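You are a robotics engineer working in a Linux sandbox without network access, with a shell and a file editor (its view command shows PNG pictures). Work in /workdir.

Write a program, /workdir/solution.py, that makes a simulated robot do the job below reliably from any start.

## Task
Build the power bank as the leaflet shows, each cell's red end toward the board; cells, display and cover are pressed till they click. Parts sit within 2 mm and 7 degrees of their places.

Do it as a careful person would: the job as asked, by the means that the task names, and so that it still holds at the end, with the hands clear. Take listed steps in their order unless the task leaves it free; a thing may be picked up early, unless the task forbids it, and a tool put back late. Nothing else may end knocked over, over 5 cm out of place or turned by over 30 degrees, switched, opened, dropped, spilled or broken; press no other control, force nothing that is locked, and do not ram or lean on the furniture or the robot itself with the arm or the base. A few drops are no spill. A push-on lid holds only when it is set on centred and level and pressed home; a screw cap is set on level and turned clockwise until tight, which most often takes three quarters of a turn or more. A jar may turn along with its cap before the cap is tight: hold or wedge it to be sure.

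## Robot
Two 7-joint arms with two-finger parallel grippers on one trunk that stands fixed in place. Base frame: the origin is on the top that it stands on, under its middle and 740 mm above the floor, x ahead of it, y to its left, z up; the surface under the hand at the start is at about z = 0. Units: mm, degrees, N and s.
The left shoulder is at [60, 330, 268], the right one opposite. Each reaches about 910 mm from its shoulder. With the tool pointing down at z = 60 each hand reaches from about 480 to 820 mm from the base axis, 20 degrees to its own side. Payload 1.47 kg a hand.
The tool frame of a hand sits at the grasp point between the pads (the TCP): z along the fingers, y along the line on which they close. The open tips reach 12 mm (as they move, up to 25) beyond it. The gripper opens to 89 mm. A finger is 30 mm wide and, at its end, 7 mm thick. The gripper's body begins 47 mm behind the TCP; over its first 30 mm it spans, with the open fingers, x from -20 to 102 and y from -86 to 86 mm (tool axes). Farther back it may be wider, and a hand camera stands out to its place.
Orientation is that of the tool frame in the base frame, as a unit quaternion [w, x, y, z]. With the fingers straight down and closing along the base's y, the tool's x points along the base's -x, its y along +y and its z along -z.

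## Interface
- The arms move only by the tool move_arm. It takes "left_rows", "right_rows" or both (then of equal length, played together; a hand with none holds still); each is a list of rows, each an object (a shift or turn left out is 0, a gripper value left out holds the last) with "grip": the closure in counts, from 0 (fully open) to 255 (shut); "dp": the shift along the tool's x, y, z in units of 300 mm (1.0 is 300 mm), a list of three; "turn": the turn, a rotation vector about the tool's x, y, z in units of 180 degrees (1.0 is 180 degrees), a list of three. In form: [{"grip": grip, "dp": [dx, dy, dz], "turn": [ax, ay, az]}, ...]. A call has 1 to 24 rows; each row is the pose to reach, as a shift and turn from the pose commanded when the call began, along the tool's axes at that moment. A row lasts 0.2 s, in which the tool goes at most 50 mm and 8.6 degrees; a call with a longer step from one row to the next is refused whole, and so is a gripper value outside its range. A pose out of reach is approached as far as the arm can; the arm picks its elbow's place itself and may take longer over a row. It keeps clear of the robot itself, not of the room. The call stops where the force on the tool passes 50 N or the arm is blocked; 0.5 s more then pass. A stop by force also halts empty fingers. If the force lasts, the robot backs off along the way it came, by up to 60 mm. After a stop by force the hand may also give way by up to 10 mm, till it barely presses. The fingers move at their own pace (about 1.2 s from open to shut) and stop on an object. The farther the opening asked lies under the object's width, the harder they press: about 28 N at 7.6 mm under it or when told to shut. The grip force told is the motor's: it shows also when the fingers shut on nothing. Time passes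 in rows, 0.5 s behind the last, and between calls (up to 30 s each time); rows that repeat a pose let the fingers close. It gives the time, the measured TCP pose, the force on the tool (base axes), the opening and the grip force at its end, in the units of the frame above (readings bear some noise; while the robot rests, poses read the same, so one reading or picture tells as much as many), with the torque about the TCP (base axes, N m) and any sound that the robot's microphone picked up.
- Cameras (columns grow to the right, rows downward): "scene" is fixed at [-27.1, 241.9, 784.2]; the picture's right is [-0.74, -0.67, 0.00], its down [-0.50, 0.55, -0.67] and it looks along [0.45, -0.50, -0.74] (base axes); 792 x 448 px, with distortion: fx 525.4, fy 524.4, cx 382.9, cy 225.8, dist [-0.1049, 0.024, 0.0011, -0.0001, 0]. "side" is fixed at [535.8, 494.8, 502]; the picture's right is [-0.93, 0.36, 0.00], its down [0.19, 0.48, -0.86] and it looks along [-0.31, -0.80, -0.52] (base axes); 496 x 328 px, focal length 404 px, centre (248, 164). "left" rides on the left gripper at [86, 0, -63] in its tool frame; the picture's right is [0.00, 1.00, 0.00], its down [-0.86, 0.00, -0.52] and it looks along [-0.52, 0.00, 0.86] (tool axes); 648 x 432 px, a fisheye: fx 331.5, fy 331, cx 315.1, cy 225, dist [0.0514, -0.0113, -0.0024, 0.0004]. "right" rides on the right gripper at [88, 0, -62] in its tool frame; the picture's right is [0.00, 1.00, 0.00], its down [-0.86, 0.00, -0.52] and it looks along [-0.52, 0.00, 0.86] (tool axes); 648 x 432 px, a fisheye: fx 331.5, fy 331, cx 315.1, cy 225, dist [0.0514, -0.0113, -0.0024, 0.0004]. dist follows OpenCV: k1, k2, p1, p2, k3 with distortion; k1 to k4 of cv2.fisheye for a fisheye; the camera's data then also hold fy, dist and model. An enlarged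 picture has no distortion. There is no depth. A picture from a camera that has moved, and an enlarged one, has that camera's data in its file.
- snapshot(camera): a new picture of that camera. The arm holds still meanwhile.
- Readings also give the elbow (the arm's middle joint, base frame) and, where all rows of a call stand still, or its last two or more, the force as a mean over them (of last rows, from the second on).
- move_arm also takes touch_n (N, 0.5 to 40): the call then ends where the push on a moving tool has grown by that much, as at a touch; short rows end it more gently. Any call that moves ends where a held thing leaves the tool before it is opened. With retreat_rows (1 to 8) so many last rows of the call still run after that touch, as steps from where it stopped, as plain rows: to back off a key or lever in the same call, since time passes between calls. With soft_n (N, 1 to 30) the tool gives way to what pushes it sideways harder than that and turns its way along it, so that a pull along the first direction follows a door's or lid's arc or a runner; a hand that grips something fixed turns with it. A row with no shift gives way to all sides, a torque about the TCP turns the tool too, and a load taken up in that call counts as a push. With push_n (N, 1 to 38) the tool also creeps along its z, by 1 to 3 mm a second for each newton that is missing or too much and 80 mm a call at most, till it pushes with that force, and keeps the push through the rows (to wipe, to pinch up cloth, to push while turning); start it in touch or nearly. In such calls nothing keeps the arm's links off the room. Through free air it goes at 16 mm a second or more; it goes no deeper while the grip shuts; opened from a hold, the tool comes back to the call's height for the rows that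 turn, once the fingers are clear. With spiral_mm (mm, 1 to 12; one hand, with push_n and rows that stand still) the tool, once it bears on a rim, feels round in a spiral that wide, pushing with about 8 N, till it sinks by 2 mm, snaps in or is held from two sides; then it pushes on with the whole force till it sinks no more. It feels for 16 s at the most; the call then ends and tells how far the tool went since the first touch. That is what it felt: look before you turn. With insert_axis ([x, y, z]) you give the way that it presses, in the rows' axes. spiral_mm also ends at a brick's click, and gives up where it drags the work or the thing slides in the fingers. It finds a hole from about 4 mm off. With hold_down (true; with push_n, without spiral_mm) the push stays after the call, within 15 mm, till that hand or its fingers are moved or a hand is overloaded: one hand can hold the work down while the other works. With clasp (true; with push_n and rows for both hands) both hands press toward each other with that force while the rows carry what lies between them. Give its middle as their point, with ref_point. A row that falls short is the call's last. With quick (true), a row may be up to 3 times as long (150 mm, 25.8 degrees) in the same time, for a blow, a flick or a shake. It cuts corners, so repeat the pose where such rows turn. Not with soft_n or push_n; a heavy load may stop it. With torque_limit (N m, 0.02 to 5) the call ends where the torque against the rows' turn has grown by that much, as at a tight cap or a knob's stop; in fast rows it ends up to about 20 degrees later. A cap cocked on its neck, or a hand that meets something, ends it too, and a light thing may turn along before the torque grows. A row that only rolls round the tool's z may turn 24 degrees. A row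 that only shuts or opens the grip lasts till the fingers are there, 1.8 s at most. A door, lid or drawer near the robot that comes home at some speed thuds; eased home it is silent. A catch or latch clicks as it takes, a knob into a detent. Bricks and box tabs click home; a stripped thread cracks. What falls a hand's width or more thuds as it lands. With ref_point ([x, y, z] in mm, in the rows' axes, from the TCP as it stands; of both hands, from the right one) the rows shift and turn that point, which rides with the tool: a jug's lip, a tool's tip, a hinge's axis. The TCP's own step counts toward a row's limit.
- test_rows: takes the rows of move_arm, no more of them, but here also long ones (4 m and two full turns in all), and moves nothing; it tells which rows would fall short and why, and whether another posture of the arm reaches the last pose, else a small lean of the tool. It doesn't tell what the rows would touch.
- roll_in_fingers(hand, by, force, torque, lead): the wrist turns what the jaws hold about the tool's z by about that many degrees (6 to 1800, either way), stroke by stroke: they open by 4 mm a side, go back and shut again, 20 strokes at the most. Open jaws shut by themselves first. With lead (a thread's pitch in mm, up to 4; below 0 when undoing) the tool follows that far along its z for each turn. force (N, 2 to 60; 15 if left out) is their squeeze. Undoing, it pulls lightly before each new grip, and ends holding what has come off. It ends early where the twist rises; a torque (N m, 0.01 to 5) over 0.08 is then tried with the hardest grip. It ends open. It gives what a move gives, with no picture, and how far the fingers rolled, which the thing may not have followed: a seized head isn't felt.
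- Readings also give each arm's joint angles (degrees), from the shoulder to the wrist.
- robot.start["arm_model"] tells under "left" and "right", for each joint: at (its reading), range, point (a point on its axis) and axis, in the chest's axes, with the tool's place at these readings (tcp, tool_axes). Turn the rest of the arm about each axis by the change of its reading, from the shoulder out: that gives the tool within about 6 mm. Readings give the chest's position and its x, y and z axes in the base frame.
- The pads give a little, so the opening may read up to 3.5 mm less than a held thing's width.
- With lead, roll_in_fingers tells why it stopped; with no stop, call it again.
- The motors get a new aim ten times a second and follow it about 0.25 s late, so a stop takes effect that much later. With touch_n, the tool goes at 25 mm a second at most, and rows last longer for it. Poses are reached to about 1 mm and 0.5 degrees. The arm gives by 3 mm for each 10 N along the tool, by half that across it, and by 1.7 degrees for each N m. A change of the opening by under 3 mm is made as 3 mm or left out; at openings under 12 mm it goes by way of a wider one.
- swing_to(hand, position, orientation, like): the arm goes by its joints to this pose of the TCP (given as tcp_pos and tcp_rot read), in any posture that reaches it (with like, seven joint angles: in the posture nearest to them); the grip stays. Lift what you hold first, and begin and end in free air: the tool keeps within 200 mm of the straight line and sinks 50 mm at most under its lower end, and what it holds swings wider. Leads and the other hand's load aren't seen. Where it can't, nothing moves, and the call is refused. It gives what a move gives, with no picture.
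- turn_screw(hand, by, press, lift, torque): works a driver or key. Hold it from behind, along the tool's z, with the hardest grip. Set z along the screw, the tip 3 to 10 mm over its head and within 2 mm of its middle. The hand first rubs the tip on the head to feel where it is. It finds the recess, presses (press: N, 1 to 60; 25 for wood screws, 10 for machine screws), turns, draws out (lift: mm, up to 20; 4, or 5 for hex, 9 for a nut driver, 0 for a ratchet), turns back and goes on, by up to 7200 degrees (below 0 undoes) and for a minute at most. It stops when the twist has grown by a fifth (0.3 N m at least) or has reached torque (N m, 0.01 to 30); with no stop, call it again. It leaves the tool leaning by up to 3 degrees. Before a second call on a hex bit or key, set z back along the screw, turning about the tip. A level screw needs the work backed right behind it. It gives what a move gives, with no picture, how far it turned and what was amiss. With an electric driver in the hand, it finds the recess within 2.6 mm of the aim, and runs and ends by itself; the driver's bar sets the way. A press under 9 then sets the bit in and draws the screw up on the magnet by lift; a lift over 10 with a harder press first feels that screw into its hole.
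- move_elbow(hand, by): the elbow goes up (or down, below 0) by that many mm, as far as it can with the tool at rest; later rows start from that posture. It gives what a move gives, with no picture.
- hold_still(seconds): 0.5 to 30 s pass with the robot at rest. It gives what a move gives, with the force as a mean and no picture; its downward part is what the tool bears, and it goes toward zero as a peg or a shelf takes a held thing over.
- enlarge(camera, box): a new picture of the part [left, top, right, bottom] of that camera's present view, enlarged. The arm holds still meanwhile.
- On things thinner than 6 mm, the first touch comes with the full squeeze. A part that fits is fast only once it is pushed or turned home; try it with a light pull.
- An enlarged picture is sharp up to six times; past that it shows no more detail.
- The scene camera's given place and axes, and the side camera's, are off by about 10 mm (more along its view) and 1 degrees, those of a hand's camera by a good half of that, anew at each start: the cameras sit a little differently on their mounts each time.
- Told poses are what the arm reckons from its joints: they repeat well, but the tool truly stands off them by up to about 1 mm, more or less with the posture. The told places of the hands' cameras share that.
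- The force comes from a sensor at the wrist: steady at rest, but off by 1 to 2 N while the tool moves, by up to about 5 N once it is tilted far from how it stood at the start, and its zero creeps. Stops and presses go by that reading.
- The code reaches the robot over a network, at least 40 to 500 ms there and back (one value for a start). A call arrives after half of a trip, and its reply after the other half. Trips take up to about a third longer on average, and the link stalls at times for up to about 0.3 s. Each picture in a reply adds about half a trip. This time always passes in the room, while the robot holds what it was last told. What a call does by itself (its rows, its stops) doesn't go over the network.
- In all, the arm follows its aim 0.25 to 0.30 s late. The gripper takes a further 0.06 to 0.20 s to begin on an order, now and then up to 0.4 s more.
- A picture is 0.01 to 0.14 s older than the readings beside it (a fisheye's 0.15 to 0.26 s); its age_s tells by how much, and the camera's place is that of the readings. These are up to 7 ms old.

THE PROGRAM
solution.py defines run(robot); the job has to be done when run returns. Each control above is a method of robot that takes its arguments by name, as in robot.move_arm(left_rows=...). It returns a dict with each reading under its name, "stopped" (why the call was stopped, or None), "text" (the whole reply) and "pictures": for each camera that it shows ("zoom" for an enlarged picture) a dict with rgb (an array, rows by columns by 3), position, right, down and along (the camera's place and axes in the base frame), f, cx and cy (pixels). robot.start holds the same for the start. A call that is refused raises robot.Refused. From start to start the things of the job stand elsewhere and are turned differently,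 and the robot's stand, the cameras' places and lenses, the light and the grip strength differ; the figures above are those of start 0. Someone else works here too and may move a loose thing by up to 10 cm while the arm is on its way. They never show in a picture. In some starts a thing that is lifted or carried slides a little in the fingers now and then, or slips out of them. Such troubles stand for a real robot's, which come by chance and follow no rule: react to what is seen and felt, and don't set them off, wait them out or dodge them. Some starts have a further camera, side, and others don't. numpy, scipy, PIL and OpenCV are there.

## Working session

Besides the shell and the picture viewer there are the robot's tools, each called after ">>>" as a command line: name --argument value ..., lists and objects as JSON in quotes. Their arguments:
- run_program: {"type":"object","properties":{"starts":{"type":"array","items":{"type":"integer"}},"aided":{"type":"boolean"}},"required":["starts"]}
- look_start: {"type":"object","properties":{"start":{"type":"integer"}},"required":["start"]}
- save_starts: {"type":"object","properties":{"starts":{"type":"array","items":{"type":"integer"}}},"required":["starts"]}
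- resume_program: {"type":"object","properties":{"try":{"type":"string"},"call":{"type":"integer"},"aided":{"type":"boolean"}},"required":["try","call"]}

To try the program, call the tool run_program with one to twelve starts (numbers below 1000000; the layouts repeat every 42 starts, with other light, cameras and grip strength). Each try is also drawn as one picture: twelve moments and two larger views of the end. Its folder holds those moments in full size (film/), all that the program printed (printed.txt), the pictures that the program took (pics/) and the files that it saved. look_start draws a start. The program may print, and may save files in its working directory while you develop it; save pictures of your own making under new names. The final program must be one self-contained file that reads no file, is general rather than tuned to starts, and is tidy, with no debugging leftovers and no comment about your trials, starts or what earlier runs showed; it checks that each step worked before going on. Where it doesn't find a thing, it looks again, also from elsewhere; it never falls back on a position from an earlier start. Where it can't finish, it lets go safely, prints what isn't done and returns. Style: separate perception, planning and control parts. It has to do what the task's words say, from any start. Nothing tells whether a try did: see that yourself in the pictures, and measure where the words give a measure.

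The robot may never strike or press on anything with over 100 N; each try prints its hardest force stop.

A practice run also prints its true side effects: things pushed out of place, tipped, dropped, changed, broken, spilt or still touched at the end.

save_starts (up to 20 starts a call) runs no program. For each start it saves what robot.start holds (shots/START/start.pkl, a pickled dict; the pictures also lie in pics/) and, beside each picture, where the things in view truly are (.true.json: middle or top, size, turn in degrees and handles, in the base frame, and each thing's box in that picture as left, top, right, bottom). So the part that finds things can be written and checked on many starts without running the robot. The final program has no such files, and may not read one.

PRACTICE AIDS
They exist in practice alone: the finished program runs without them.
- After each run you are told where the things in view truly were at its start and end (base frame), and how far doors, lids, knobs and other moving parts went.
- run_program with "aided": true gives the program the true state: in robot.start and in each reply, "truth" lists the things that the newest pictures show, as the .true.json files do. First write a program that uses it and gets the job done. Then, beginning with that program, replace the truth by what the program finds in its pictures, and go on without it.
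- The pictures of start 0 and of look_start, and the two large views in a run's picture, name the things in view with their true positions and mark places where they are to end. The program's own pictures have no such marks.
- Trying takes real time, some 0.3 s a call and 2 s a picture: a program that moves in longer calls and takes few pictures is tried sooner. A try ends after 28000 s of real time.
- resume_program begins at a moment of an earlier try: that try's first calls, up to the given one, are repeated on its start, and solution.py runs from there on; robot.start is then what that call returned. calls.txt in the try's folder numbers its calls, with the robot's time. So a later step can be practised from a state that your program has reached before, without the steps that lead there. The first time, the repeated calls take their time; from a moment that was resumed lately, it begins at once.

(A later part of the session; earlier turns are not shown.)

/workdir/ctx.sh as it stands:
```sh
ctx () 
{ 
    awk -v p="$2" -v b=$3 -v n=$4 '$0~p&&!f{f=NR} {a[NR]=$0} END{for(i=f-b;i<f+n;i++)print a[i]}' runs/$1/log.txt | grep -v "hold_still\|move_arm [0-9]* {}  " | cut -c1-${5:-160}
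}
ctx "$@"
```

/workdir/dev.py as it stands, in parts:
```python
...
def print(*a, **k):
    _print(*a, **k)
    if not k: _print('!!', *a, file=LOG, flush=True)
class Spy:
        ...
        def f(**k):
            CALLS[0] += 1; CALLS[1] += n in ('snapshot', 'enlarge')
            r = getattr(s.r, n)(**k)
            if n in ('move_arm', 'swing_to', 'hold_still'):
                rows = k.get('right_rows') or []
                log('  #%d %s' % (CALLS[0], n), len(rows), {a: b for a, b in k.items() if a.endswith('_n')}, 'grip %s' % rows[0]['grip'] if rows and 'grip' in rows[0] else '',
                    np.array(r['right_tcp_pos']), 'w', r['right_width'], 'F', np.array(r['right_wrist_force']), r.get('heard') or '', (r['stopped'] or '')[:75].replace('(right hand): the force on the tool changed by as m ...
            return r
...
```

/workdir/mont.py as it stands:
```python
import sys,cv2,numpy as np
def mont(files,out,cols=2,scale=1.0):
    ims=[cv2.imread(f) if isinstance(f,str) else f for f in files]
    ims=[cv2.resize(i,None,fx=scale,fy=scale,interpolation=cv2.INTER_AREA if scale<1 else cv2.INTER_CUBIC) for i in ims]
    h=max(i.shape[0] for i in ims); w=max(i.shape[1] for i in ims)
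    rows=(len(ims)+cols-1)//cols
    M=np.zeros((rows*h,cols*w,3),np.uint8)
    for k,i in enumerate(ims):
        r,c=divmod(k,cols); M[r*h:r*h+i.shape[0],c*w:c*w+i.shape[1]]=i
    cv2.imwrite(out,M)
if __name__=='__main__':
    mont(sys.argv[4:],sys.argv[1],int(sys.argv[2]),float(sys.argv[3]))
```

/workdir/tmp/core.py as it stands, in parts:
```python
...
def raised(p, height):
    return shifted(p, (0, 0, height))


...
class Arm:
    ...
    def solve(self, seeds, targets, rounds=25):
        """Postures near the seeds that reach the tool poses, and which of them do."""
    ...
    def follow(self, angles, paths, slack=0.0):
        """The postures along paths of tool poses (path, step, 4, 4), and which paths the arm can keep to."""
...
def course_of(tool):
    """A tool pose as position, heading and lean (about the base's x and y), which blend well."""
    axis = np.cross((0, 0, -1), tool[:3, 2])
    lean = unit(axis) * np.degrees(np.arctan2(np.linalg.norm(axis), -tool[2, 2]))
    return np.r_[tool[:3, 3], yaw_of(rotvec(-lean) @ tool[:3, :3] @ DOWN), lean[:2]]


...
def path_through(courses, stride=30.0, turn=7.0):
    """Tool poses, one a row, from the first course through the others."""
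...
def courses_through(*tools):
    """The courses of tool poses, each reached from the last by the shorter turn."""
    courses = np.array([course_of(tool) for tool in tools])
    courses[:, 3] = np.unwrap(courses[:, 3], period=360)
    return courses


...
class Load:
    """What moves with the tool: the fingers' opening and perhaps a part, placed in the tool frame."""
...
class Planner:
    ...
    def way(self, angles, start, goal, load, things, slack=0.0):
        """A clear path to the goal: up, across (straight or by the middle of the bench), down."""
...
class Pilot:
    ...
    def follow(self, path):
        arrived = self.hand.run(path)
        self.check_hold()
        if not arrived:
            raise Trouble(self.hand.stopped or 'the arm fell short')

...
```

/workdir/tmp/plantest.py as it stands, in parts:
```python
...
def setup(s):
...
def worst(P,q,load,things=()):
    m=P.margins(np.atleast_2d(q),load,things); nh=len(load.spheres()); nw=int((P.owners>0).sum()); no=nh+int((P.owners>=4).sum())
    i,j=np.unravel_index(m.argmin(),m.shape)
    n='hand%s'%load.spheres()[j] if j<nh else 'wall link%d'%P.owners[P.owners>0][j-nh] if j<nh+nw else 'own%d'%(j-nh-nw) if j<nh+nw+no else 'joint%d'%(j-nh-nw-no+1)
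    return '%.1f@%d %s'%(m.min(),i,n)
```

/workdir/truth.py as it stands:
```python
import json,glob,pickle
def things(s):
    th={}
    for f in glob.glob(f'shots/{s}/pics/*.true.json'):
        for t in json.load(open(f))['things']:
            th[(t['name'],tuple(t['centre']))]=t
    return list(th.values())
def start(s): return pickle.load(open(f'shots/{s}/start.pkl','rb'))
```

>>> run_program --starts '[0,14]'

```text
start 0: the program ran to its end; ended at 512 s after 324 calls; force stops 0; side effects: none; picture: runs/033_start0/film.png
truly, at the start (base frame, mm): power bank case middle [273.0, -187.0, 10.0], turned 33.0 degrees; charger board middle [332.0, 69.0, 14.0], turned -74.0 degrees; purple cell middle [475.0, -428.0, 9.0], turned -163.0 degrees; purple cell middle [198.0, -352.0, 9.0], turned 13.0 degrees; purple cell middle [362.0, -451.0, 9.0], turned -157.0 degrees; purple cell middle [506.0, -304.0, 9.0], turned -94.0 degrees; charge display middle [404.0, 89.0, 14.0], turned -74.0 degrees; power bank cover middle [407.0, -145.0, 10.0], turned -95.0 degrees; cell mat middle [399.0, -323.0, 4.0], turned -90.0 degrees; black work mat middle [358.0, -141.0, 2.0], turned -95.0 degrees; small parts mat middle [365.0, 78.0, 5.0], turned -74.0 degrees; power bank leaflet middle [631.0, -164.0, 133.0], turned -89.0 degrees; scrap tray middle [399.0, 213.0, 11.0], turned -90.0 degrees
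truly, at the end (base frame, mm): power bank case middle [274.0, -186.0, 9.0], turned 34.0 degrees; charger board middle [215.0, -226.0, 14.0], turned 34.0 degrees; purple cell middle [322.0, -168.0, 14.0], turned 34.0 degrees; purple cell middle [263.0, -207.0, 14.0], turned 33.0 degrees; purple cell middle [393.0, -335.0, 12.0], turned 122.0 degrees; purple cell middle [250.0, -189.0, 14.0], turned 34.0 degrees; charge display middle [219.0, -224.0, 19.0], turned 34.0 degrees; power bank cover middle [408.0, -144.0, 10.0], turned -95.0 degrees; cell mat middle [400.0, -323.0, 4.0], turned -90.0 degrees; black work mat middle [358.0, -140.0, 2.0], turned -95.0 degrees; power bank leaflet middle [631.0, -164.0, 133.0], turned -89.0 degrees; phone cover middle [369.0, 398.0, 29.0], turned -90.0 degrees; blue battery middle [429.0, 590.0, 14.0], turned -90.0 degrees; green parts mat middle [389.0, 590.0, 5.0], turned -90.0 degrees; orange phone leaflet middle [633.0, 398.0, 133.0], turned -90.0 degrees; small parts mat middle [365.0, 78.0, 5.0], turned -75.0 degrees
board: the board lies askew
board: the board is not seen where it was
cell: the fingers met something on the way to the cell
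cell: the cell slipped out of the fingers
cell: the fingers met something on the way to the cell
cell: there is no clear way
cell: there is no clear way
cell: there is no clear way
cell: there is no clear way
cell: there is no clear way
cell: there is no clear way
cell: there is no clear way
cell: there is no clear way
cell: there is no clear way
cell: there is no clear way
cell: there is no clear way
cell: there is no clear way
cell: there is no clear way
there is no clear way
Not built in: cell, cover
calls 324 pictures 81 cpu 98

start 14: the program ran to its end; ended at 398 s after 293 calls; force stops 0; side effects: none; picture: runs/033_start14/film.png
truly, at the start (base frame, mm): power bank case middle [220.0, -90.0, 7.0], turned 67.0 degrees; charger board middle [400.0, 90.0, 14.0], turned -103.0 degrees; purple cell middle [392.0, -336.0, 12.0], turned -95.0 degrees; purple cell middle [308.0, -421.0, 9.0], turned 18.0 degrees; purple cell middle [184.0, -316.0, 9.0], turned 147.0 degrees; purple cell middle [306.0, -317.0, 12.0], turned 0.0 degrees; charge display middle [472.0, 73.0, 14.0], turned -103.0 degrees; power bank cover middle [482.0, -128.0, 10.0], turned -94.0 degrees; black work mat middle [401.0, -125.0, 2.0], turned -93.0 degrees; power bank leaflet middle [636.0, -176.0, 133.0], turned -92.0 degrees; small parts mat middle [433.0, 82.0, 5.0], turned -103.0 degrees; cell mat middle [390.0, -316.0, 4.0], turned -96.0 degrees; scrap tray middle [399.0, 213.0, 11.0], turned -90.0 degrees
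truly, at the end (base frame, mm): power bank case middle [226.0, -88.0, 7.0], turned 67.0 degrees; charger board middle [198.0, -154.0, 11.0], turned 67.0 degrees; purple cell middle [208.0, -103.0, 11.0], turned 66.0 degrees; purple cell middle [235.0, -37.0, 11.0], turned 67.0 degrees; purple cell middle [256.0, -46.0, 11.0], turned 67.0 degrees; purple cell middle [228.0, -111.0, 11.0], turned 67.0 degrees; charge display middle [200.0, -150.0, 16.0], turned 67.0 degrees; power bank cover middle [226.0, -88.0, 17.0], turned 67.0 degrees; black work mat middle [401.0, -125.0, 2.0], turned -93.0 degrees; small parts mat middle [433.0, 82.0, 5.0], turned -103.0 degrees; scrap tray middle [399.0, 213.0, 11.0], turned -90.0 degrees; cell mat middle [390.0, -315.0, 4.0], turned -96.0 degrees; power bank leaflet middle [636.0, -176.0, 133.0], turned -92.0 degrees; phone cover middle [369.0, 398.0, 29.0], turned -90.0 degrees; blue battery middle [429.0, 590.0, 14.0], turned -90.0 degrees; green parts mat middle [389.0, 590.0, 5.0], turned -90.0 degrees
cell: there is no clear way
The power bank is built.
calls 293 pictures 80 cpu 41
```

```bash
cd /workdir && bash ctx.sh 033_start0 "slipped" 34 46 | grep -v "hold_still" | cut -c1-210
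```

```text
  fit p68 refit cell span 3 q 0.98 n 153 (322.3 -168.7 23.4 | -1.4 -2.0 33.7) d [ 1.  -0.4 -1.2  0.   0.   0.1]
  fit p69 refit case span 3 q 0.81 n 426 (272.9 -188.6 3.1 | -1.3 -1.7 33.7) d [-1.8 -0.1 -0.9  0.1  0.3  0.1]
  fit p69 refit case span 3 q 0.81 n 428 (272.6 -188.6 2.7 | -0.4 -1.2 33.7) d [-2.2 -0.  -1.3  1.   0.8  0.1]
rests_on cell [ 2.7 -0.3  7.3 -0.1 -0.3  0. ] True
< place 2.2s 
rests_on cell [ 2.7 -0.3  7.3 -0.1 -0.3  0. ] True
> press_home cell(322.3 -168.7 23.4 | -1.4 -2.0 33.7)
  #256 move_arm 1 {} grip 255 [ 317.5 -168.1   88.2] w 0.0 F [ 0.2 -0.1 -0.5]    
  #259 move_arm 13 {'touch_n': 15}  [ 319.1 -169.9   47.7] w 0.0 F [-0.3 -0.5  1.7] snap stopped in row 13 (right hand): the force on the tool change [ 31 -10  
< press_home 0.3s 
> fetch cell
> plan cell(362.6 -452.9 10.0 | 0.0 1.4 -156.0)
< plan 0.0s None
> shift cell(362.6 -452.9 10.0 | 0.0 1.4 -156.0)
> plan cell(362.6 -452.9 10.0 | 0.0 1.4 -156.0)
< plan 1.2s cost 23 open 29.4 swing True (382.6 -440.6 32.4 | -171.9 -8.5 -157.4)
  #262 swing_to 0 {}  [335.4 -50.2 100. ] w 0.0 F [ 0.3 -0.1  0. ]   [-35 -14  81 142  21  42 -16] [-36. -16.  82. 142.  24.  42. -18.]
  #263 move_arm 1 {} grip 171 [335.4 -50.2 100.2] w 28.9 F [ 0.3 -0.3 -0.5]    
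  fit p70 refit cell span 3 q 0.91 n 171 (362.4 -452.0 8.6 | -0.0 1.4 -157.5) d [-0.1 -0.9 -1.4 -0.  -0.  -1.5]
  fit p70 refit cell span 3 q 0.90 n 171 (362.5 -452.0 8.5 | -0.0 0.7 -157.6) d [-0.2 -0.9 -1.5 -0.  -0.7 -1.6]
> plan cell(362.1 -452.0 10.0 | -0.0 1.4 -157.5)
< plan 0.3s cost 23 open 29.4 swing False (382.4 -440.3 32.4 | -171.9 -8.5 -158.9)
  #270 move_arm 9 {'touch_n': 4.0}  [ 382.  -440.6   32.8] w 28.9 F [ 0.6 -0.4 -0.5]   [-101  -49   97  149   58   46  106] 
  #271 move_arm 1 {} grip 228 [ 381.9 -440.6   32.8] w 18.4 F [ 0.3 -0.3 -0.5]    
!! cell: the cell slipped out of the fingers
> review
  #277 move_arm 1 {} grip 0 [335.1 -50.1 100. ] w 88.3 F [ 0.8 -0.4 -0.4]    
> sweep
  snapshot p71 (387.6 -425.0 105.1 | 179.6 15.2 48.2)
  fit p72 examine cell span 8 q 0.99 n 207 (362.4 -453.7 10.3 | 0.0 0.0 -157.9) d [ 0.3  1.7 -0.2 -0.   0.   5. ]
< sweep 0.3s leaflet 0.72 (628.5 -166.0 0.0 | 0.0 0.0 -90.0)
  fit p73 refit cell span 3 q 1.00 n 207 (362.5 -453.6 10.5 | 0.0 0.0 -157.9) d [-0.1 -0.   0.2 -0.   0.   0. ]
< review 0.8s 
> fetch cell
> plan cell(362.5 -453.6 10.5 | 0.0 0.0 -157.9)
< plan 0.0s None
> shift cell(362.5 -453.6 10.5 | 0.0 0.0 -157.9)
> plan cell(362.5 -453.6 10.5 | 0.0 0.0 -157.9)
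< plan 0.7s cost 23 open 29.4 swing False (383.4 -441.8 32.3 | -171.9 -9.9 -159.3)
  #284 move_arm 1 {} grip 171 [ 387.6 -425.   105. ] w 28.9 F [ 0.8 -0.4 -0.6]    
  fit p74 refit cell span 3 q 0.97 n 171 (362.3 -453.4 9.9 | 0.0 0.0 -157.9) d [ 0.1 -0.3 -0.6  0.   0.  -0.1]
> plan cell(362.3 -453.4 9.9 | 0.0 0.0 -157.9)
< plan 0.3s cost 23 open 29.4 swing False (383.2 -441.6 31.6 | -171.9 -9.9 -159.3)
  #291 move_arm 9 {'touch_n': 4.0}  [ 384.7 -440.5   41.2] w 28.9 F [ 0.7 -0.5  0.7]  stopped in row 7 (right hand): the force on the tool changed [-101  -48   
!! cell: the fingers met something on the way to the cell
> review
  #296 move_arm 1 {} grip 0 [335.1 -50.  100.2] w 88.3 F [ 0.5 -0.4 -0.2]    
  fit p75 refit cell span 3 q 0.00 n 171 (361.7 -453.6 9.9 | 0.0 0.0 -157.9) d [0.7 0.  0.  0.  0.  0. ]
  fit p75 refit cell span 3 q 0.00 n 171 (361.7 -453.6 9.9 | 0.0 0.0 -157.9) d [0.7 0.  0.  0.  0.  0. ]
  fit p75 refit cell span 12 q 0.12 n 171 (372.4 -449.9 9.2 | -0.0 0.0 179.5) d [-10.6   0.6  -0.6   0.    0.  -22.6]
  fit p75 refit cell span 12 q 0.12 n 171 (372.4 -450.1 9.1 | -0.0 0.2 179.7) d [-10.5   0.7  -0.8   0.    0.2 -22.4]
```

```bash
cd /workdir && n=$(grep -n "#296 move_arm" runs/033_start0/log.txt | cut -d: -f1); sed -n "$((n-14)),$((n+75))p" runs/033_start0/log.txt | grep -v "hold_still\|span 12\|span 8 q 0.[0-5]" | cut -c1-220; grep -n "#27[0-6] " runs/033_start0/log.txt | cut -c1-220
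```

```text
  #286 move_arm 10 {}  [ 350.1 -243.7   98.8] w 28.9 F [ 0.9 -0.3  0. ]   [-49 -44  70 154  46  58  72] 
  #287 move_arm 10 {}  [ 389.6 -431.    86.2] w 28.9 F [ 0.6 -0.3 -0.3]   [-93 -50  85 147  47  56 112] 
  fit p74 refit cell span 3 q 0.97 n 171 (362.3 -453.4 9.9 | 0.0 0.0 -157.9) d [ 0.1 -0.3 -0.6  0.   0.  -0.1]
> plan cell(362.3 -453.4 9.9 | 0.0 0.0 -157.9)
< plan 0.3s cost 23 open 29.4 swing False (383.2 -441.6 31.6 | -171.9 -9.9 -159.3)
  #290 move_arm 4 {}  [ 386.1 -437.6   53.4] w 28.9 F [ 0.9 -0.5 -0.5]    
  #291 move_arm 9 {'touch_n': 4.0}  [ 384.7 -440.5   41.2] w 28.9 F [ 0.7 -0.5  0.7]  stopped in row 7 (right hand): the force on the tool changed [-101  -48   95  148   54   47  109] 
!! cell: the fingers met something on the way to the cell
  #292 move_arm 5 {}  [ 388.4 -433.3   75.7] w 28.9 F [ 0.9 -0.6 -0.7]    
> review
  #293 move_arm 10 {}  [ 369.9 -304.9   82.8] w 28.9 F [ 0.6 -0.6 -0.5]   [-63 -38  76 153  40  51  68] 
  #294 move_arm 10 {}  [ 353.7 -177.4   92.6] w 28.9 F [ 0.6 -0.4 -0.6]   [-40 -28  71 151  34  48  26] 
  #295 move_arm 10 {}  [334.8 -50.4 100. ] w 28.9 F [ 0.5 -0.6 -0.6]   [-34 -12  80 142  18  42 -13] 
  #296 move_arm 1 {} grip 0 [335.1 -50.  100.2] w 88.3 F [ 0.5 -0.4 -0.2]    
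  #297 move_arm 10 {}  [ 401.  -320.7  103.8] w 88.3 F [ 0.6 -0.7 -0.5]   [-39 -16  42 152  17  41 -44] 
  #298 move_arm 7 {}  [ 356.2 -418.1  105.3] w 88.3 F [ 0.5 -0.3 -0.5]    
  fit p75 refit cell span 3 q 0.00 n 171 (361.7 -453.6 9.9 | 0.0 0.0 -157.9) d [0.7 0.  0.  0.  0.  0. ]
  fit p75 refit cell span 3 q 0.00 n 171 (361.7 -453.6 9.9 | 0.0 0.0 -157.9) d [0.7 0.  0.  0.  0.  0. ]
> sweep
  snapshot p76 (356.1 -418.4 105.3 | 159.9 -4.9 12.5)
  fit p77 examine cell span 8 q 0.87 n 171 (418.2 -450.1 9.9 | -0.0 0.0 179.4) d [-1.2  2.1 -0.6 -0.   0.  -0.6]
  fit p77 examine cell span 8 q 0.95 n 171 (418.3 -449.9 10.4 | 0.0 1.4 -179.9) d [-1.3  1.9 -0.1 -0.   1.4  0.1]
< sweep 0.3s leaflet 0.72 (628.5 -166.0 0.0 | 0.0 0.0 -90.0)
< review 1.2s 
> fetch cell
> plan cell(418.3 -449.9 10.4 | 0.0 1.4 -179.9)
< plan 0.0s None
> shift cell(418.3 -449.9 10.4 | 0.0 1.4 -179.9)
> plan cell(418.3 -449.9 10.4 | 0.0 1.4 -179.9)
< plan 1.9s cost 33 open 23.8 swing True (418.5 -443.8 33.0 | 164.8 8.2 -2.5)
  #303 move_arm 10 {}  [ 339.5 -134.7  139.9] w 88.3 F [ 0.4 -0.4 -0.8]   [-19 -29  56 149  24  52 -20] 
  #304 move_arm 3 {}  [335.7 -50.3 149.9] w 88.3 F [ 0.6 -0.5 -0.7]    
  #305 swing_to 0 {}  [335.1 -49.2  99.9] w 88.3 F [ 0.5 -0.4 -0.4]   [ 64  -2 -18 143  -1  40   1] [ 66.  -3. -20. 143.  -1.  39.   1.]
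  #306 move_arm 1 {} grip 187 [334.8 -49.5  99.8] w 23.2 F [ 0.8 -0.5 -0.5]    
  #307 move_arm 10 {}  [ 399.5 -321.8   88.7] w 23.2 F [ 0.9 -0.7 -0.4]   [ 43  -7 -37 147 -19  47   9] 
  #308 move_arm 4 {}  [ 427.3 -429.8   85.6] w 23.2 F [ 0.6 -0.4 -0.5]    
  fit p78 refit cell span 3 q 0.71 n 207 (420.3 -449.3 12.0 | -0.0 1.4 179.7) d [-2.1 -0.6  1.6 -0.  -0.  -0.4]
  fit p78 refit cell span 3 q 0.98 n 207 (418.9 -449.8 10.3 | -0.0 0.2 179.4) d [-0.6 -0.1 -0.   0.  -1.2 -0.6]
> plan cell(418.9 -449.8 10.3 | -0.0 0.2 179.4)
< plan 0.9s cost 33 open 23.8 swing False (419.7 -443.7 33.0 | 164.8 9.4 -3.2)
  #311 move_arm 4 {}  [ 423.3 -438.4   54. ] w 23.2 F [ 1.  -0.7 -0.5]    
  #312 move_arm 9 {'touch_n': 4.0}  [ 420.4 -443.6   32.8] w 23.2 F [ 1.1 -0.5 -0.4]   [ 33  14 -43 142 -12  36   3] 
  #313 move_arm 1 {} grip 228 [ 420.4 -443.6   32.7] w 18.4 F [ 1.  -0.3 -0.7]    
  #314 move_arm 3 {}  [ 419.6 -443.6   55.2] w 18.4 F [ 0.9 -0.6 -0.6]    
> lay_down
  fit p79 refit_held cell span 0 q 0.68 n 207 (417.8 -450.3 32.2 | 15.0 -0.2 179.5) d [ 0.4  0.7 -0.5 -0.  -0.5  0.1]
  fit p79 refit_held cell span 2 q 0.68 n 207 (417.8 -450.3 32.2 | 15.0 -0.2 179.5) d [ 0.4  0.7 -0.5 -0.  -0.5  0.1]
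  fit p79 refit_held cell span 2 q 0.68 n 207 (417.8 -450.3 32.2 | 15.0 -0.2 179.5) d [ 0.4  0.7 -0.5 -0.  -0.5  0.1]
  fit p79 refit_held cell span 5 q 0.68 n 207 (417.8 -450.3 32.2 | 15.0 -0.2 179.5) d [ 0.4  0.7 -0.5 -0.  -0.5  0.1]
  fit p79 refit_held cell span 5 q 0.68 n 207 (417.8 -450.3 32.2 | 15.0 -0.2 179.5) d [  0.5   0.7  -0.4  -0.  -12.5   0.1]
  fit p79 refit_held cell span 5 q 0.68 n 207 (417.8 -450.3 32.2 | 15.0 -0.2 179.5) d [ 0.3  0.7 -0.6  0.  11.5  0.1]
  fit p79 refit_held cell span 5 q 0.68 n 207 (417.8 -450.3 32.2 | 15.1 -0.2 179.5) d [  0.6   0.7  -0.3  -0.  -25.5   0.1]
  fit p79 refit_held cell span 5 q 0.27 n 171 (412.5 -450.9 28.2 | 15.8 -17.8 174.4) d [ 3.3  0.3 -6.5 -0.   6.2 -0.1]
  fit p79 refit_held cell span 10 q 0.68 n 207 (417.8 -450.3 32.2 | 15.0 -0.2 179.5) d [ 0.4  0.7 -0.5 -0.  -0.5  0.1]
  #317 move_arm 10 {}  [ 401.2 -331.1   68.7] w 18.4 F [ 0.8 -0.5 -0.9]   [ 36  -4 -40 150   8  39  49] 
  #318 move_arm 1 {}  [ 401.5 -331.4   64. ] w 18.4 F [ 0.8 -0.9 -0.8]    
  #319 move_arm 18 {'touch_n': 4.0}  [ 401.1 -331.5   41.1] w 18.4 F [ 1.1 -0.6  0. ]  stopped in row 14 (right hand): the force on the tool change [ 37   2 -40 150  17  34  43] 
  #320 move_arm 1 {} grip 189 [ 401.  -331.5   41.1] w 23.2 F [ 0.7 -0.4 -0.4]    
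  #321 move_arm 6 {}  [ 404.8 -338.4   85.2] w 23.2 F [ 1.  -0.5 -0.8]    
  fit p80 refit cell span 3 q 0.00 n 207 (400.2 -325.5 11.4 | -0.1 0.0 115.9) d [ 4.  -2.8 -5.9 -0.  -0.  -3.9]
  fit p80 refit cell span 3 q 0.00 n 137 (409.6 -328.4 22.9 | 2.2 -12.3 99.4) d [ -3.3  -9.5   5.6   0.1 -12.6 -20.2]
< lay_down 1.4s 
< shift 4.5s 
< fetch 4.9s 
> fetch cell
> plan cell(393.0 -335.7 13.2 | -0.1 0.0 121.8)
< plan 0.7s cost 0 open 29.4 swing True (392.9 -335.7 33.7 | -179.9 -0.0 -58.2)
!! cell: there is no clear way
> review
  #324 move_arm 1 {} grip 0 [ 404.9 -338.4   84.9] w 88.8 F [ 0.9 -0.5 -0.6]    
!! cell: there is no clear way
> review
!! cell: there is no clear way
> review
!! cell: there is no clear way
> review
!! cell: there is no clear way
> review
!! cell: there is no clear way
> review
!! cell: there is no clear way
> review
481:  #270 move_arm 9 {'touch_n': 4.0}  [ 382.  -440.6   32.8] w 28.9 F [ 0.6 -0.4 -0.5]   [-101  -49   97  149   58   46  106] 
482:  #271 move_arm 1 {} grip 228 [ 381.9 -440.6   32.8] w 18.4 F [ 0.3 -0.3 -0.5]    
483:  #272 move_arm 3 {}  [ 382.3 -440.6   54.1] w 10.0 F [ 0.6 -0.4 -0.7]  stopped in row 3 (right hand): the held thing left the tool;  
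485:  #273 move_arm 5 {}  [ 385.3 -434.2   88.9] w 10.0 F [ 0.8 -0.5 -0.7]    
487:  #274 move_arm 10 {}  [ 368.2 -306.2   92.5] w 10.0 F [ 0.7 -0.3 -0.7]   [-62 -42  73 154  42  54  66] 
488:  #275 move_arm 10 {}  [ 351.2 -177.4   96.9] w 10.0 F [ 0.7 -0.6 -0.5]   [-40 -32  70 151  36  50  23] 
489:  #276 move_arm 10 {}  [335.  -50.4  99.9] w 10.0 F [ 1.  -0.7 -0.7]   [-34 -14  80 143  21  42 -16] 
```

```bash
cd /workdir && cat > tmp/w8.py <<'EOF'
import sys; sys.path.insert(0,'tmp')
from plantest import *
import fits
d,P,T=setup(0); f=fits.load('033_start0')[-1]; tool=f['tool']; print(tool[:3,3],course_of(tool))
q=P.arm.solve([[37,2,-40,150,17,34,43]],tool)[0][0]; print(q,P.arm.limits.T)
load=Load(88.8); print(worst(P,q,load))
goal=raised(P.hub,50); print(course_of(goal))
for sl in (0,5): print(sl,P.way(q,tool,goal,load,(),sl) is not None)
c=courses_through(tool,goal); a=c[0].copy()
path=path_through(c); post,kept=P.arm.follow(q,path[None]); print(kept)
for p,x in zip(path,post[0]): print(p[:3,3],x,worst(P,x,load))
EOF
OMP_NUM_THREADS=1 timeout 500 python3 tmp/w8.py
```

```text
[ 404.9 -338.5   85. ] [ 404.9  -338.5    85.    119.77    8.26    4.63]
[ 37.24  -7.26 -42.88 148.61   4.26  42.19  51.74] [[-175. -116. -175.   -3. -175.  -95. -175.]
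 [ 175.  118.  175.  181.  175.  178.  175.]]
-4.8@0 wall link3
[ 335.    -50.    150.   -134.52    0.      0.  ]
0 False
5 False
[ True]
[ 404.9 -338.5   85. ] [ 37.24  -7.26 -42.88 148.61   4.26  42.19  51.74] -4.8@0 wall link3
[ 400.53 -320.47   89.06] [ 38.44  -9.59 -41.18 149.95   1.9   41.96  50.05] -9.5@0 wall link3
[ 396.16 -302.44   93.12] [ 39.75 -11.58 -39.46 151.03  -0.05  41.89  48.15] -14.1@0 wall link3
[ 391.79 -284.41   97.19] [ 41.24 -13.24 -37.78 151.86  -1.63  41.95  46.06] -17.7@0 wall link3
[ 387.42 -266.38  101.25] [ 42.9  -14.59 -36.15 152.43  -2.89  42.1   43.8 ] -20.4@0 wall link3
[ 383.06 -248.34  105.31] [ 44.73 -15.63 -34.6  152.74  -3.88  42.33  41.37] -22.1@0 wall link3
[ 378.69 -230.31  109.38] [ 46.72 -16.36 -33.13 152.79  -4.62  42.61  38.79] -22.7@0 wall link3
[ 374.32 -212.28  113.44] [ 48.85 -16.8  -31.75 152.58  -5.17  42.96  36.06] -22.2@0 wall link3
[ 369.95 -194.25  117.5 ] [ 51.07 -16.94 -30.45 152.12  -5.54  43.35  33.17] -20.5@0 wall link3
[ 365.58 -176.22  121.56] [ 53.37 -16.8  -29.25 151.41  -5.76  43.79  30.11] -17.5@0 wall link3
[ 361.21 -158.19  125.62] [ 55.69 -16.39 -28.13 150.45  -5.87  44.29  26.89] -13.2@0 wall link3
[ 356.84 -140.16  129.69] [ 58.02 -15.72 -27.09 149.26  -5.87  44.84  23.48] -7.5@0 wall link3
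[ 352.48 -122.12  133.75] [ 60.31 -14.82 -26.13 147.83  -5.78  45.46  19.9 ] -0.6@0 wall link3
[ 348.11 -104.09  137.81] [ 62.55 -13.71 -25.23 146.17  -5.61  46.15  16.13] 7.5@0 wall link3
[343.74 -86.06 141.88] [ 64.69 -12.39 -24.39 144.3   -5.37  46.91  12.17] 16.7@0 wall link3
[339.37 -68.03 145.94] [ 66.72 -10.9  -23.58 142.22  -5.09  47.76   8.03] 27.0@0 wall link3
[335. -50. 150.] [ 68.61  -9.25 -22.8  139.94  -4.75  48.7    3.7 ] 37.1@0 joint4
```

```bash
cd /workdir && bash ctx.sh 033_start14 "no clear" 9 6 | cut -c1-200; echo; bash ctx.sh 030_start12 "blocked;" 9 5 | cut -c1-200; echo; grep -n "calibrat" runs/030_start15/log.txt | cut -c1-200 | head -24
```

```text
  fit p65 refit_held cell span 2 q 0.71 n 207 (232.8 -38.7 47.9 | 0.1 0.2 66.6) d [ 0.2  0.4  0.1  0.   0.1 -0.1]
  fit p65 refit_held cell span 5 q 0.71 n 207 (232.8 -38.7 47.9 | 0.1 0.2 66.6) d [ 0.2  0.4  0.1  0.   0.1 -0.1]
  fit p65 refit_held cell span 5 q 0.71 n 207 (232.8 -38.7 47.9 | 0.1 0.2 66.6) d [  0.1   0.4   0.1   0.  -11.9  -0.1]
  fit p65 refit_held cell span 5 q 0.71 n 207 (232.8 -38.7 47.9 | 0.1 0.1 66.6) d [ 0.2  0.4  0.  -0.  12.1 -0.1]
  fit p65 refit_held cell span 5 q 0.71 n 207 (232.8 -38.7 47.9 | 0.0 0.2 66.6) d [  0.1   0.4   0.2   0.  -24.9  -0.2]
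  fit p65 refit_held cell span 5 q 0.71 n 207 (232.8 -38.7 47.9 | 0.1 0.2 66.6) d [ 0.2  0.4  0.  -0.  25.1 -0.1]
  fit p65 refit_held cell span 10 q 0.71 n 207 (232.8 -38.7 47.9 | 0.1 0.2 66.6) d [ 0.2  0.4  0.1  0.   0.1 -0.1]
  fit p66 refit case span 3 q 0.84 n 589 (223.8 -88.2 -0.2 | 0.1 -0.1 66.9) d [ 1.1 -0.4 -0.2  0.1 -0.1 -0. ]
  fit p66 refit case span 3 q 0.85 n 587 (223.7 -88.2 -0.1 | 0.6 -0.0 66.9) d [ 1.1 -0.3 -0.1  0.6 -0.  -0. ]
!! cell: there is no clear way
> review
  fit p67 refit case span 3 q 0.76 n 565 (223.8 -88.2 -0.4 | 0.1 -0.2 66.9) d [-0.   0.  -0.3  0.  -0.1  0. ]
  fit p67 refit case span 3 q 0.76 n 565 (223.8 -88.2 -0.4 | 0.3 -0.2 66.9) d [-0.   0.  -0.3  0.2 -0.1  0. ]

> fetch cell
> plan cell(252.4 -321.9 10.7 | -0.0 -0.0 59.7)
< plan 0.8s cost 12 open 29.4 swing False (253.4 -320.2 33.4 | 180.0 20.0 59.7)
  #147 move_arm 1 {} grip 171 [ 368.6 -114.8   67.4] w 28.8 F [ 0.1 -0.5  0. ]    
  fit p47 refit cell span 3 q 0.99 n 207 (252.4 -321.8 9.8 | -0.0 -0.0 59.7) d [ 0.   0.  -0.9 -0.  -0.  -0. ]
> plan cell(252.4 -321.8 9.8 | -0.0 -0.0 59.7)
< plan 0.3s cost 11 open 29.4 swing False (258.9 -316.3 30.0 | -172.0 -0.0 59.7)
!! cell: stopped in row 6 (right hand): the arm was blocked; the commanded pose is now the measured one
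> review
  #152 move_arm 1 {} grip 0 [ 263.4 -319.3   61.6] w 88.8 F [ 0.  -0.1 -0.1]    

48:  fit p10 calibrate case span 16 q 0.45 n 621 (357.0 -192.8 20.8 | 0.1 -0.3 90.4) d [ 7.3 10.7  2.9  0.2  1.1 -0.1]
52:  fit p11 calibrate case span 16 q 0.46 n 693 (355.7 -182.5 18.6 | 1.1 -0.7 90.4) d [17.5 12.   0.4  1.2  0.7 -0.1]
56:  fit p12 calibrate case span 16 q 0.28 n 516 (351.0 -194.8 13.5 | 2.2 -5.1 93.1) d [ 5.2 16.8 -4.4  2.5 -3.7  2.7]
60:  fit p13 calibrate case span 16 q 0.43 n 739 (352.7 -193.0 19.3 | 0.9 -0.2 90.4) d [ 7.1 15.1  1.4  1.1  1.2 -0.1]
64:  fit p14 calibrate case span 16 q 0.42 n 647 (369.7 -195.7 16.6 | 1.7 0.4 90.7) d [ 4.2 -1.9 -1.3  1.8  1.7  0.2]
68:  fit p15 calibrate case span 16 q 0.43 n 698 (370.2 -192.9 17.1 | 0.1 -2.4 90.5) d [ 7.  -2.4 -0.8  0.2 -1.  -0. ]
71:  fit p16 calibrate case span 16 q 0.34 n 631 (362.9 -184.0 15.3 | -0.9 -0.2 90.8) d [15.9  4.9 -2.9 -0.7  1.1  0.3]
74:  fit p17 calibrate case span 16 q 0.44 n 698 (367.3 -182.4 16.9 | 1.2 -2.6 90.3) d [17.5  0.4 -1.3  1.4 -1.2 -0.1]
118:  fit p26 calibrate case span 16 q 0.61 n 698 (354.9 -138.6 19.2 | -0.6 0.3 -89.6) d [-12.5 -13.    4.1  -0.3  -4.3  -0.3]
121:  fit p27 calibrate case span 16 q 0.55 n 636 (355.5 -148.9 15.5 | 1.6 2.4 -90.7) d [ -1.9 -12.5   1.2   2.   -2.2  -1.4]
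128:  fit p28 calibrate case span 16 q 0.97 n 694 (353.0 -142.2 19.2 | -0.6 -0.1 -89.6) d [ -9.  -14.9   4.4  -0.3  -4.7  -0.2]
132:  fit p29 calibrate case span 16 q 0.97 n 583 (371.4 -142.3 18.2 | -0.2 -0.1 -89.5) d [ 0.3 18.3 -0.9  0.4 -0.   0.1]
138:  fit p30 calibrate case span 16 q 0.97 n 739 (370.6 -140.3 19.2 | 0.1 -0.3 -89.6) d [-2.  -0.7  1.   0.3 -0.2 -0.1]
142:  fit p31 calibrate case span 16 q 0.97 n 739 (366.7 -130.4 19.3 | -0.1 0.2 -89.6) d [-10.   -3.9   0.1  -0.2   0.4   0. ]
145:  fit p32 calibrate case span 16 q 0.97 n 555 (353.0 -127.7 16.0 | 0.5 -0.1 -89.5) d [ -2.8 -13.6  -3.3   0.6  -0.2   0.1]
148:  fit p33 calibrate case span 16 q 0.93 n 590 (358.3 -123.8 15.0 | 0.2 0.1 -89.4) d [-3.8  5.3 -1.1 -0.3  0.2  0.1]
149:calibrated 6 [-7.99, -1.74, 16.64, 0.27, -0.2, 0.13] (361.5 -138.0 2.7 | -0.1 -0.0 -89.7) residual 0.67
```

```bash
cd /workdir && grep -n "blocked" -B7 runs/030_start12/log.txt | head -12 | cut -c1-200; grep -n "no clear" -B30 runs/033_start14/log.txt | grep "#" | cut -c1-200; sed -n '1,46p' runs/030_start15/log.txt | grep "fit\|snapshot\|sweep" | cut -c1-170; grep -h "^calibrated" runs/0[23]*/log.txt | cut -c1-70 | sort -u | awk '{print $3,$4,$5,$6,$7,$8}' | tr '\n' ' '
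```

```text
239-< plan 0.8s cost 12 open 29.4 swing False (253.4 -320.2 33.4 | 180.0 20.0 59.7)
240-  #147 move_arm 1 {} grip 171 [ 368.6 -114.8   67.4] w 28.8 F [ 0.1 -0.5  0. ]    
241-  #148 move_arm 8 {}  [ 263.1 -304.5   85.3] w 28.8 F [ 0.  -0.1 -0.5]    
242-  #149 hold_still 0 {}  [ 263.4 -304.    85.2] w 28.8 F [ 0.  -0.2 -0.2]    
243-  fit p47 refit cell span 3 q 0.99 n 207 (252.4 -321.8 9.8 | -0.0 -0.0 59.7) d [ 0.   0.  -0.9 -0.  -0.  -0. ]
244-> plan cell(252.4 -321.8 9.8 | -0.0 -0.0 59.7)
245-< plan 0.3s cost 11 open 29.4 swing False (258.9 -316.3 30.0 | -172.0 -0.0 59.7)
246:  #151 move_arm 6 {}  [ 263.5 -319.3   61.8] w 28.8 F [ 0.  -0.3 -0.1]  stopped in row 6 (right hand): the arm was blocked; the comm  
247:!! cell: stopped in row 6 (right hand): the arm was blocked; the commanded pose is now the measured one
390-  #223 move_arm 1 {} grip 171 [252.1 -47.   64. ] w 28.9 F [ 0.1  0.2 -0.2]    
391-  #224 move_arm 10 {}  [ 297.4 -336.2   80.4] w 28.9 F [ 0.2  0.  -0.3]   [-15 -34  18 174  16  40 131] 
392-  #225 move_arm 3 {}  [ 309.6 -421.9   83.9] w 28.9 F [ 0.1  0.3 -0.3]    
393-  #226 hold_still 0 {}  [ 309.5 -421.4   83.8] w 28.9 F [-0.1  0.2 -0.4]    
398-  #228 move_arm 4 {}  [ 309.4 -421.6   51.5] w 28.9 F [ 0.  -0.2 -0.2]    
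399-  #229 move_arm 9 {'touch_n': 4.0}  [ 308.7 -420.7   29.1] w 28.9 F [-0.1  0.1 -0.3]   [-33 -12  16 170   8  22 136] 
400-  #230 move_arm 1 {} grip 228 [ 308.6 -420.6   29.2] w 17.9 F [0.  0.3 0.2]    
401-  #231 move_arm 3 {}  [ 308.6 -420.4   52. ] w 17.9 F [ 0.   0.1 -0.8]    
404-  #232 move_arm 10 {}  [ 256.2 -156.4   65.2] w 17.9 F [ 0.1  0.2 -0.8]   [ 11 -27  38 169  28  36 150] 
405-  #233 move_arm 4 {}  [233.  -38.8  67.9] w 17.9 F [ 0.2  0.5 -0.8]    
406-  #234 hold_still 0 {}  [233.1 -39.2  67.9] w 17.9 F [ 0.2  0.4 -0.8]    
> sweep
  snapshot p2 (299.8 -89.8 299.9 | 179.9 0.1 44.7)
  fit p3 scan case span 8 q 0.23 n 665 (372.7 -145.8 1.9 | -0.0 -0.1 -90.5) d [ 3.6  1.4  0.4 -0.  -0.1  6.3]
  fit p3 scan case span 8 q 0.55 n 657 (372.1 -142.5 13.2 | 1.2 4.9 -89.6) d [ 0.4  0.5 11.7  0.9  4.9  7.2]
  fit p3 scan case span 12 q 0.23 n 665 (372.7 -145.8 1.9 | -0.0 -0.1 -90.5) d [ 3.6  1.4  0.4 -0.  -0.1  6.3]
  fit p3 scan case span 12 q 0.55 n 657 (372.1 -142.5 13.3 | 1.1 4.9 -89.6) d [ 0.4  0.5 11.8  0.8  4.9  7.2]
< sweep 1.9s leaflet 0.00 None
> sweep
  snapshot p4 (367.3 -185.5 320.7 | -179.9 -44.8 24.9)
  fit p5 scan case span 8 q 0.44 n 657 (358.0 -150.2 2.2 | 0.1 0.0 -89.7) d [2.2 2.1 0.7 0.1 0.  0. ]
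  fit p5 scan case span 8 q 0.54 n 657 (358.6 -150.1 4.3 | 2.7 0.1 -89.7) d [2.1 2.6 2.8 2.7 0.1 0. ]
  fit p5 scan case span 12 q 0.44 n 657 (358.0 -150.2 2.2 | 0.1 0.0 -89.7) d [2.2 2.1 0.7 0.1 0.  0. ]
  fit p5 scan case span 12 q 0.54 n 657 (358.6 -150.1 4.3 | 2.7 0.1 -89.7) d [2.1 2.6 2.8 2.7 0.1 0. ]
< sweep 1.7s leaflet 0.49 (657.4 -182.9 0.0 | 0.0 0.0 -88.9)
> sweep
  snapshot p6 (400.1 -330.1 300.7 | -180.0 -0.2 -0.3)
  fit p7 scan case span 8 q 0.54 n 642 (358.8 -136.3 1.4 | 0.0 -0.1 -89.5) d [-3.7 -1.2 -0.1  0.  -0.1  0.3]
  fit p7 scan case span 8 q 0.54 n 642 (358.9 -136.4 1.7 | 0.3 -0.3 -89.4) d [-3.6 -1.   0.2  0.3 -0.3  0.3]
  fit p7 scan case span 12 q 0.54 n 642 (358.8 -136.3 1.4 | 0.0 -0.1 -89.5) d [-3.7 -1.2 -0.1  0.  -0.1  0.3]
  fit p7 scan case span 12 q 0.54 n 642 (358.9 -136.4 1.7 | 0.3 -0.3 -89.4) d [-3.6 -1.   0.2  0.3 -0.3  0.3]
< sweep 1.8s leaflet 0.49 (657.4 -182.9 0.0 | 0.0 0.0 -88.9)
> sweep
  snapshot p8 (304.7 -38.4 319.8 | -179.9 -35.1 49.9)
  fit p9 scan case span 8 q 0.24 n 352 (369.1 -206.5 1.7 | 0.1 -0.0 89.2) d [-4.2 -4.6  0.2  0.1  0.   3.7]
  fit p9 scan case span 8 q 0.62 n 344 (367.9 -199.9 17.8 | -0.1 -1.4 90.5) d [ 2.2 -2.8 16.3 -0.1 -1.4  5. ]
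  fit p9 scan case span 12 q 0.24 n 352 (369.1 -206.5 1.7 | 0.1 -0.0 89.2) d [-4.2 -4.6  0.2  0.1  0.   3.7]
  fit p9 scan case span 12 q 0.62 n 344 (367.9 -199.9 17.8 | -0.1 -1.4 90.5) d [ 2.2 -2.8 16.3 -0.1 -1.4  5. ]
< sweep 1.6s leaflet 0.49 (657.4 -182.9 0.0 | 0.0 0.0 -88.9)
[-1.51, -6.14, -11.53, -0.31, 0.53, -0.25] [6.51, 1.88, 16.85, -0.43, 0.34, 0.33] [-3.33, -3.47, -2.44, -0.57, -0.27, 0.07] [-7.99, -1.74, 16.64, 0.27, -0.2, 0.13] [5.51, 6.68, 8.23, -0.07, -0.28, -0.06] [5.52, 6.66, 8.19, -0.07, -0.28, -0.03] [-0.7, 0.06, 2.46, -0.48, 0.46, -0.03] [-0.86, -1.51, 4.36, 0.17, -0.24, 0.32] [-1.85, 3.24, -0.19, -0.35, 0.14, 0.58] [-6.64, 9.03, -4.85, 0.1, 0.2, -0.28] [-6.68, 8.99, -4.61, 0.1, 0.22, -0.31] [-7.36, -3.56, 10.45, 0.39, 0.08, -0.95] [0.11, 2.17, -12.78, -0.19, 0.45, 0.08] [0.85, 4.53, 11.17, 0.27, -0.04, 0.15] [0.89, 2.84, 2.9, -0.17, -0.0, 0.04] [1.08, 0.16, 0.72, 0.01, 0.19, -0.27] [3.27, 4.39, 0.67, -0.78, 0.41, 0.58] [5.31, 7.14, 7.84, 0.02, -0.27, -0.15] [5.4, 7.02, 8.09, 0.02, -0.23, -0.17] [5.55, 6.67, 8.61, -0.06, -0.27, -0.2] [-0.32, 2.23, 7.69, -0.36, 0.82, -0.82] [-0.42, 0.23, 2.4, -0.36, 0.41, -0.05] [-0.48, -3.05, 2.84, -0.14, -0.23, 0.02] [-0.54, 0.4, 2.25, -0.33, 0.4, -0.12] [-0.91, 0.23, 10.08, 0.05, 0.44, -0.61] [-1.92, -4.66, 10.35, 0.04, -0.1, 0.53] [-2.5, -3.54, 2.18, 0.05, 0.23, -0.19] [-3.46, -3.45, -2.72, -0.57, -0.2, -0.02] [-4.25, 6.61, 1.98, -0.09, 0.3, -0.47] [-6.59, 8.87, -4.83, 0.07, 0.2, -0.29] [-6.71, 8.72, -4.56, 0.05, 0.22, -0.29] [-7.92, -3.94, 10.31, 0.31, 0.25, -0.12] [1.04, 0.08, 0.48, -0.02, 0.2, -0.26] [1.08, -0.28, 3.07, 0.42, 0.17, -0.32] [1.88, 4.63, 0.83, 0.05, 0.12, -0.43] [3.28, 4.53, 0.68, -0.75, 0.42, 0.48] [4.08, 4.62, 1.93, -0.0, 0.35, 0.73] [4.09, 4.69, 1.7, 0.01, 0.35, 0.72] [4.14, 4.72, 1.58, 0.01, 0.36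, 0.7] [5.82, -2.19, -3.24, -0.17, -0.13, 0.01] 
```

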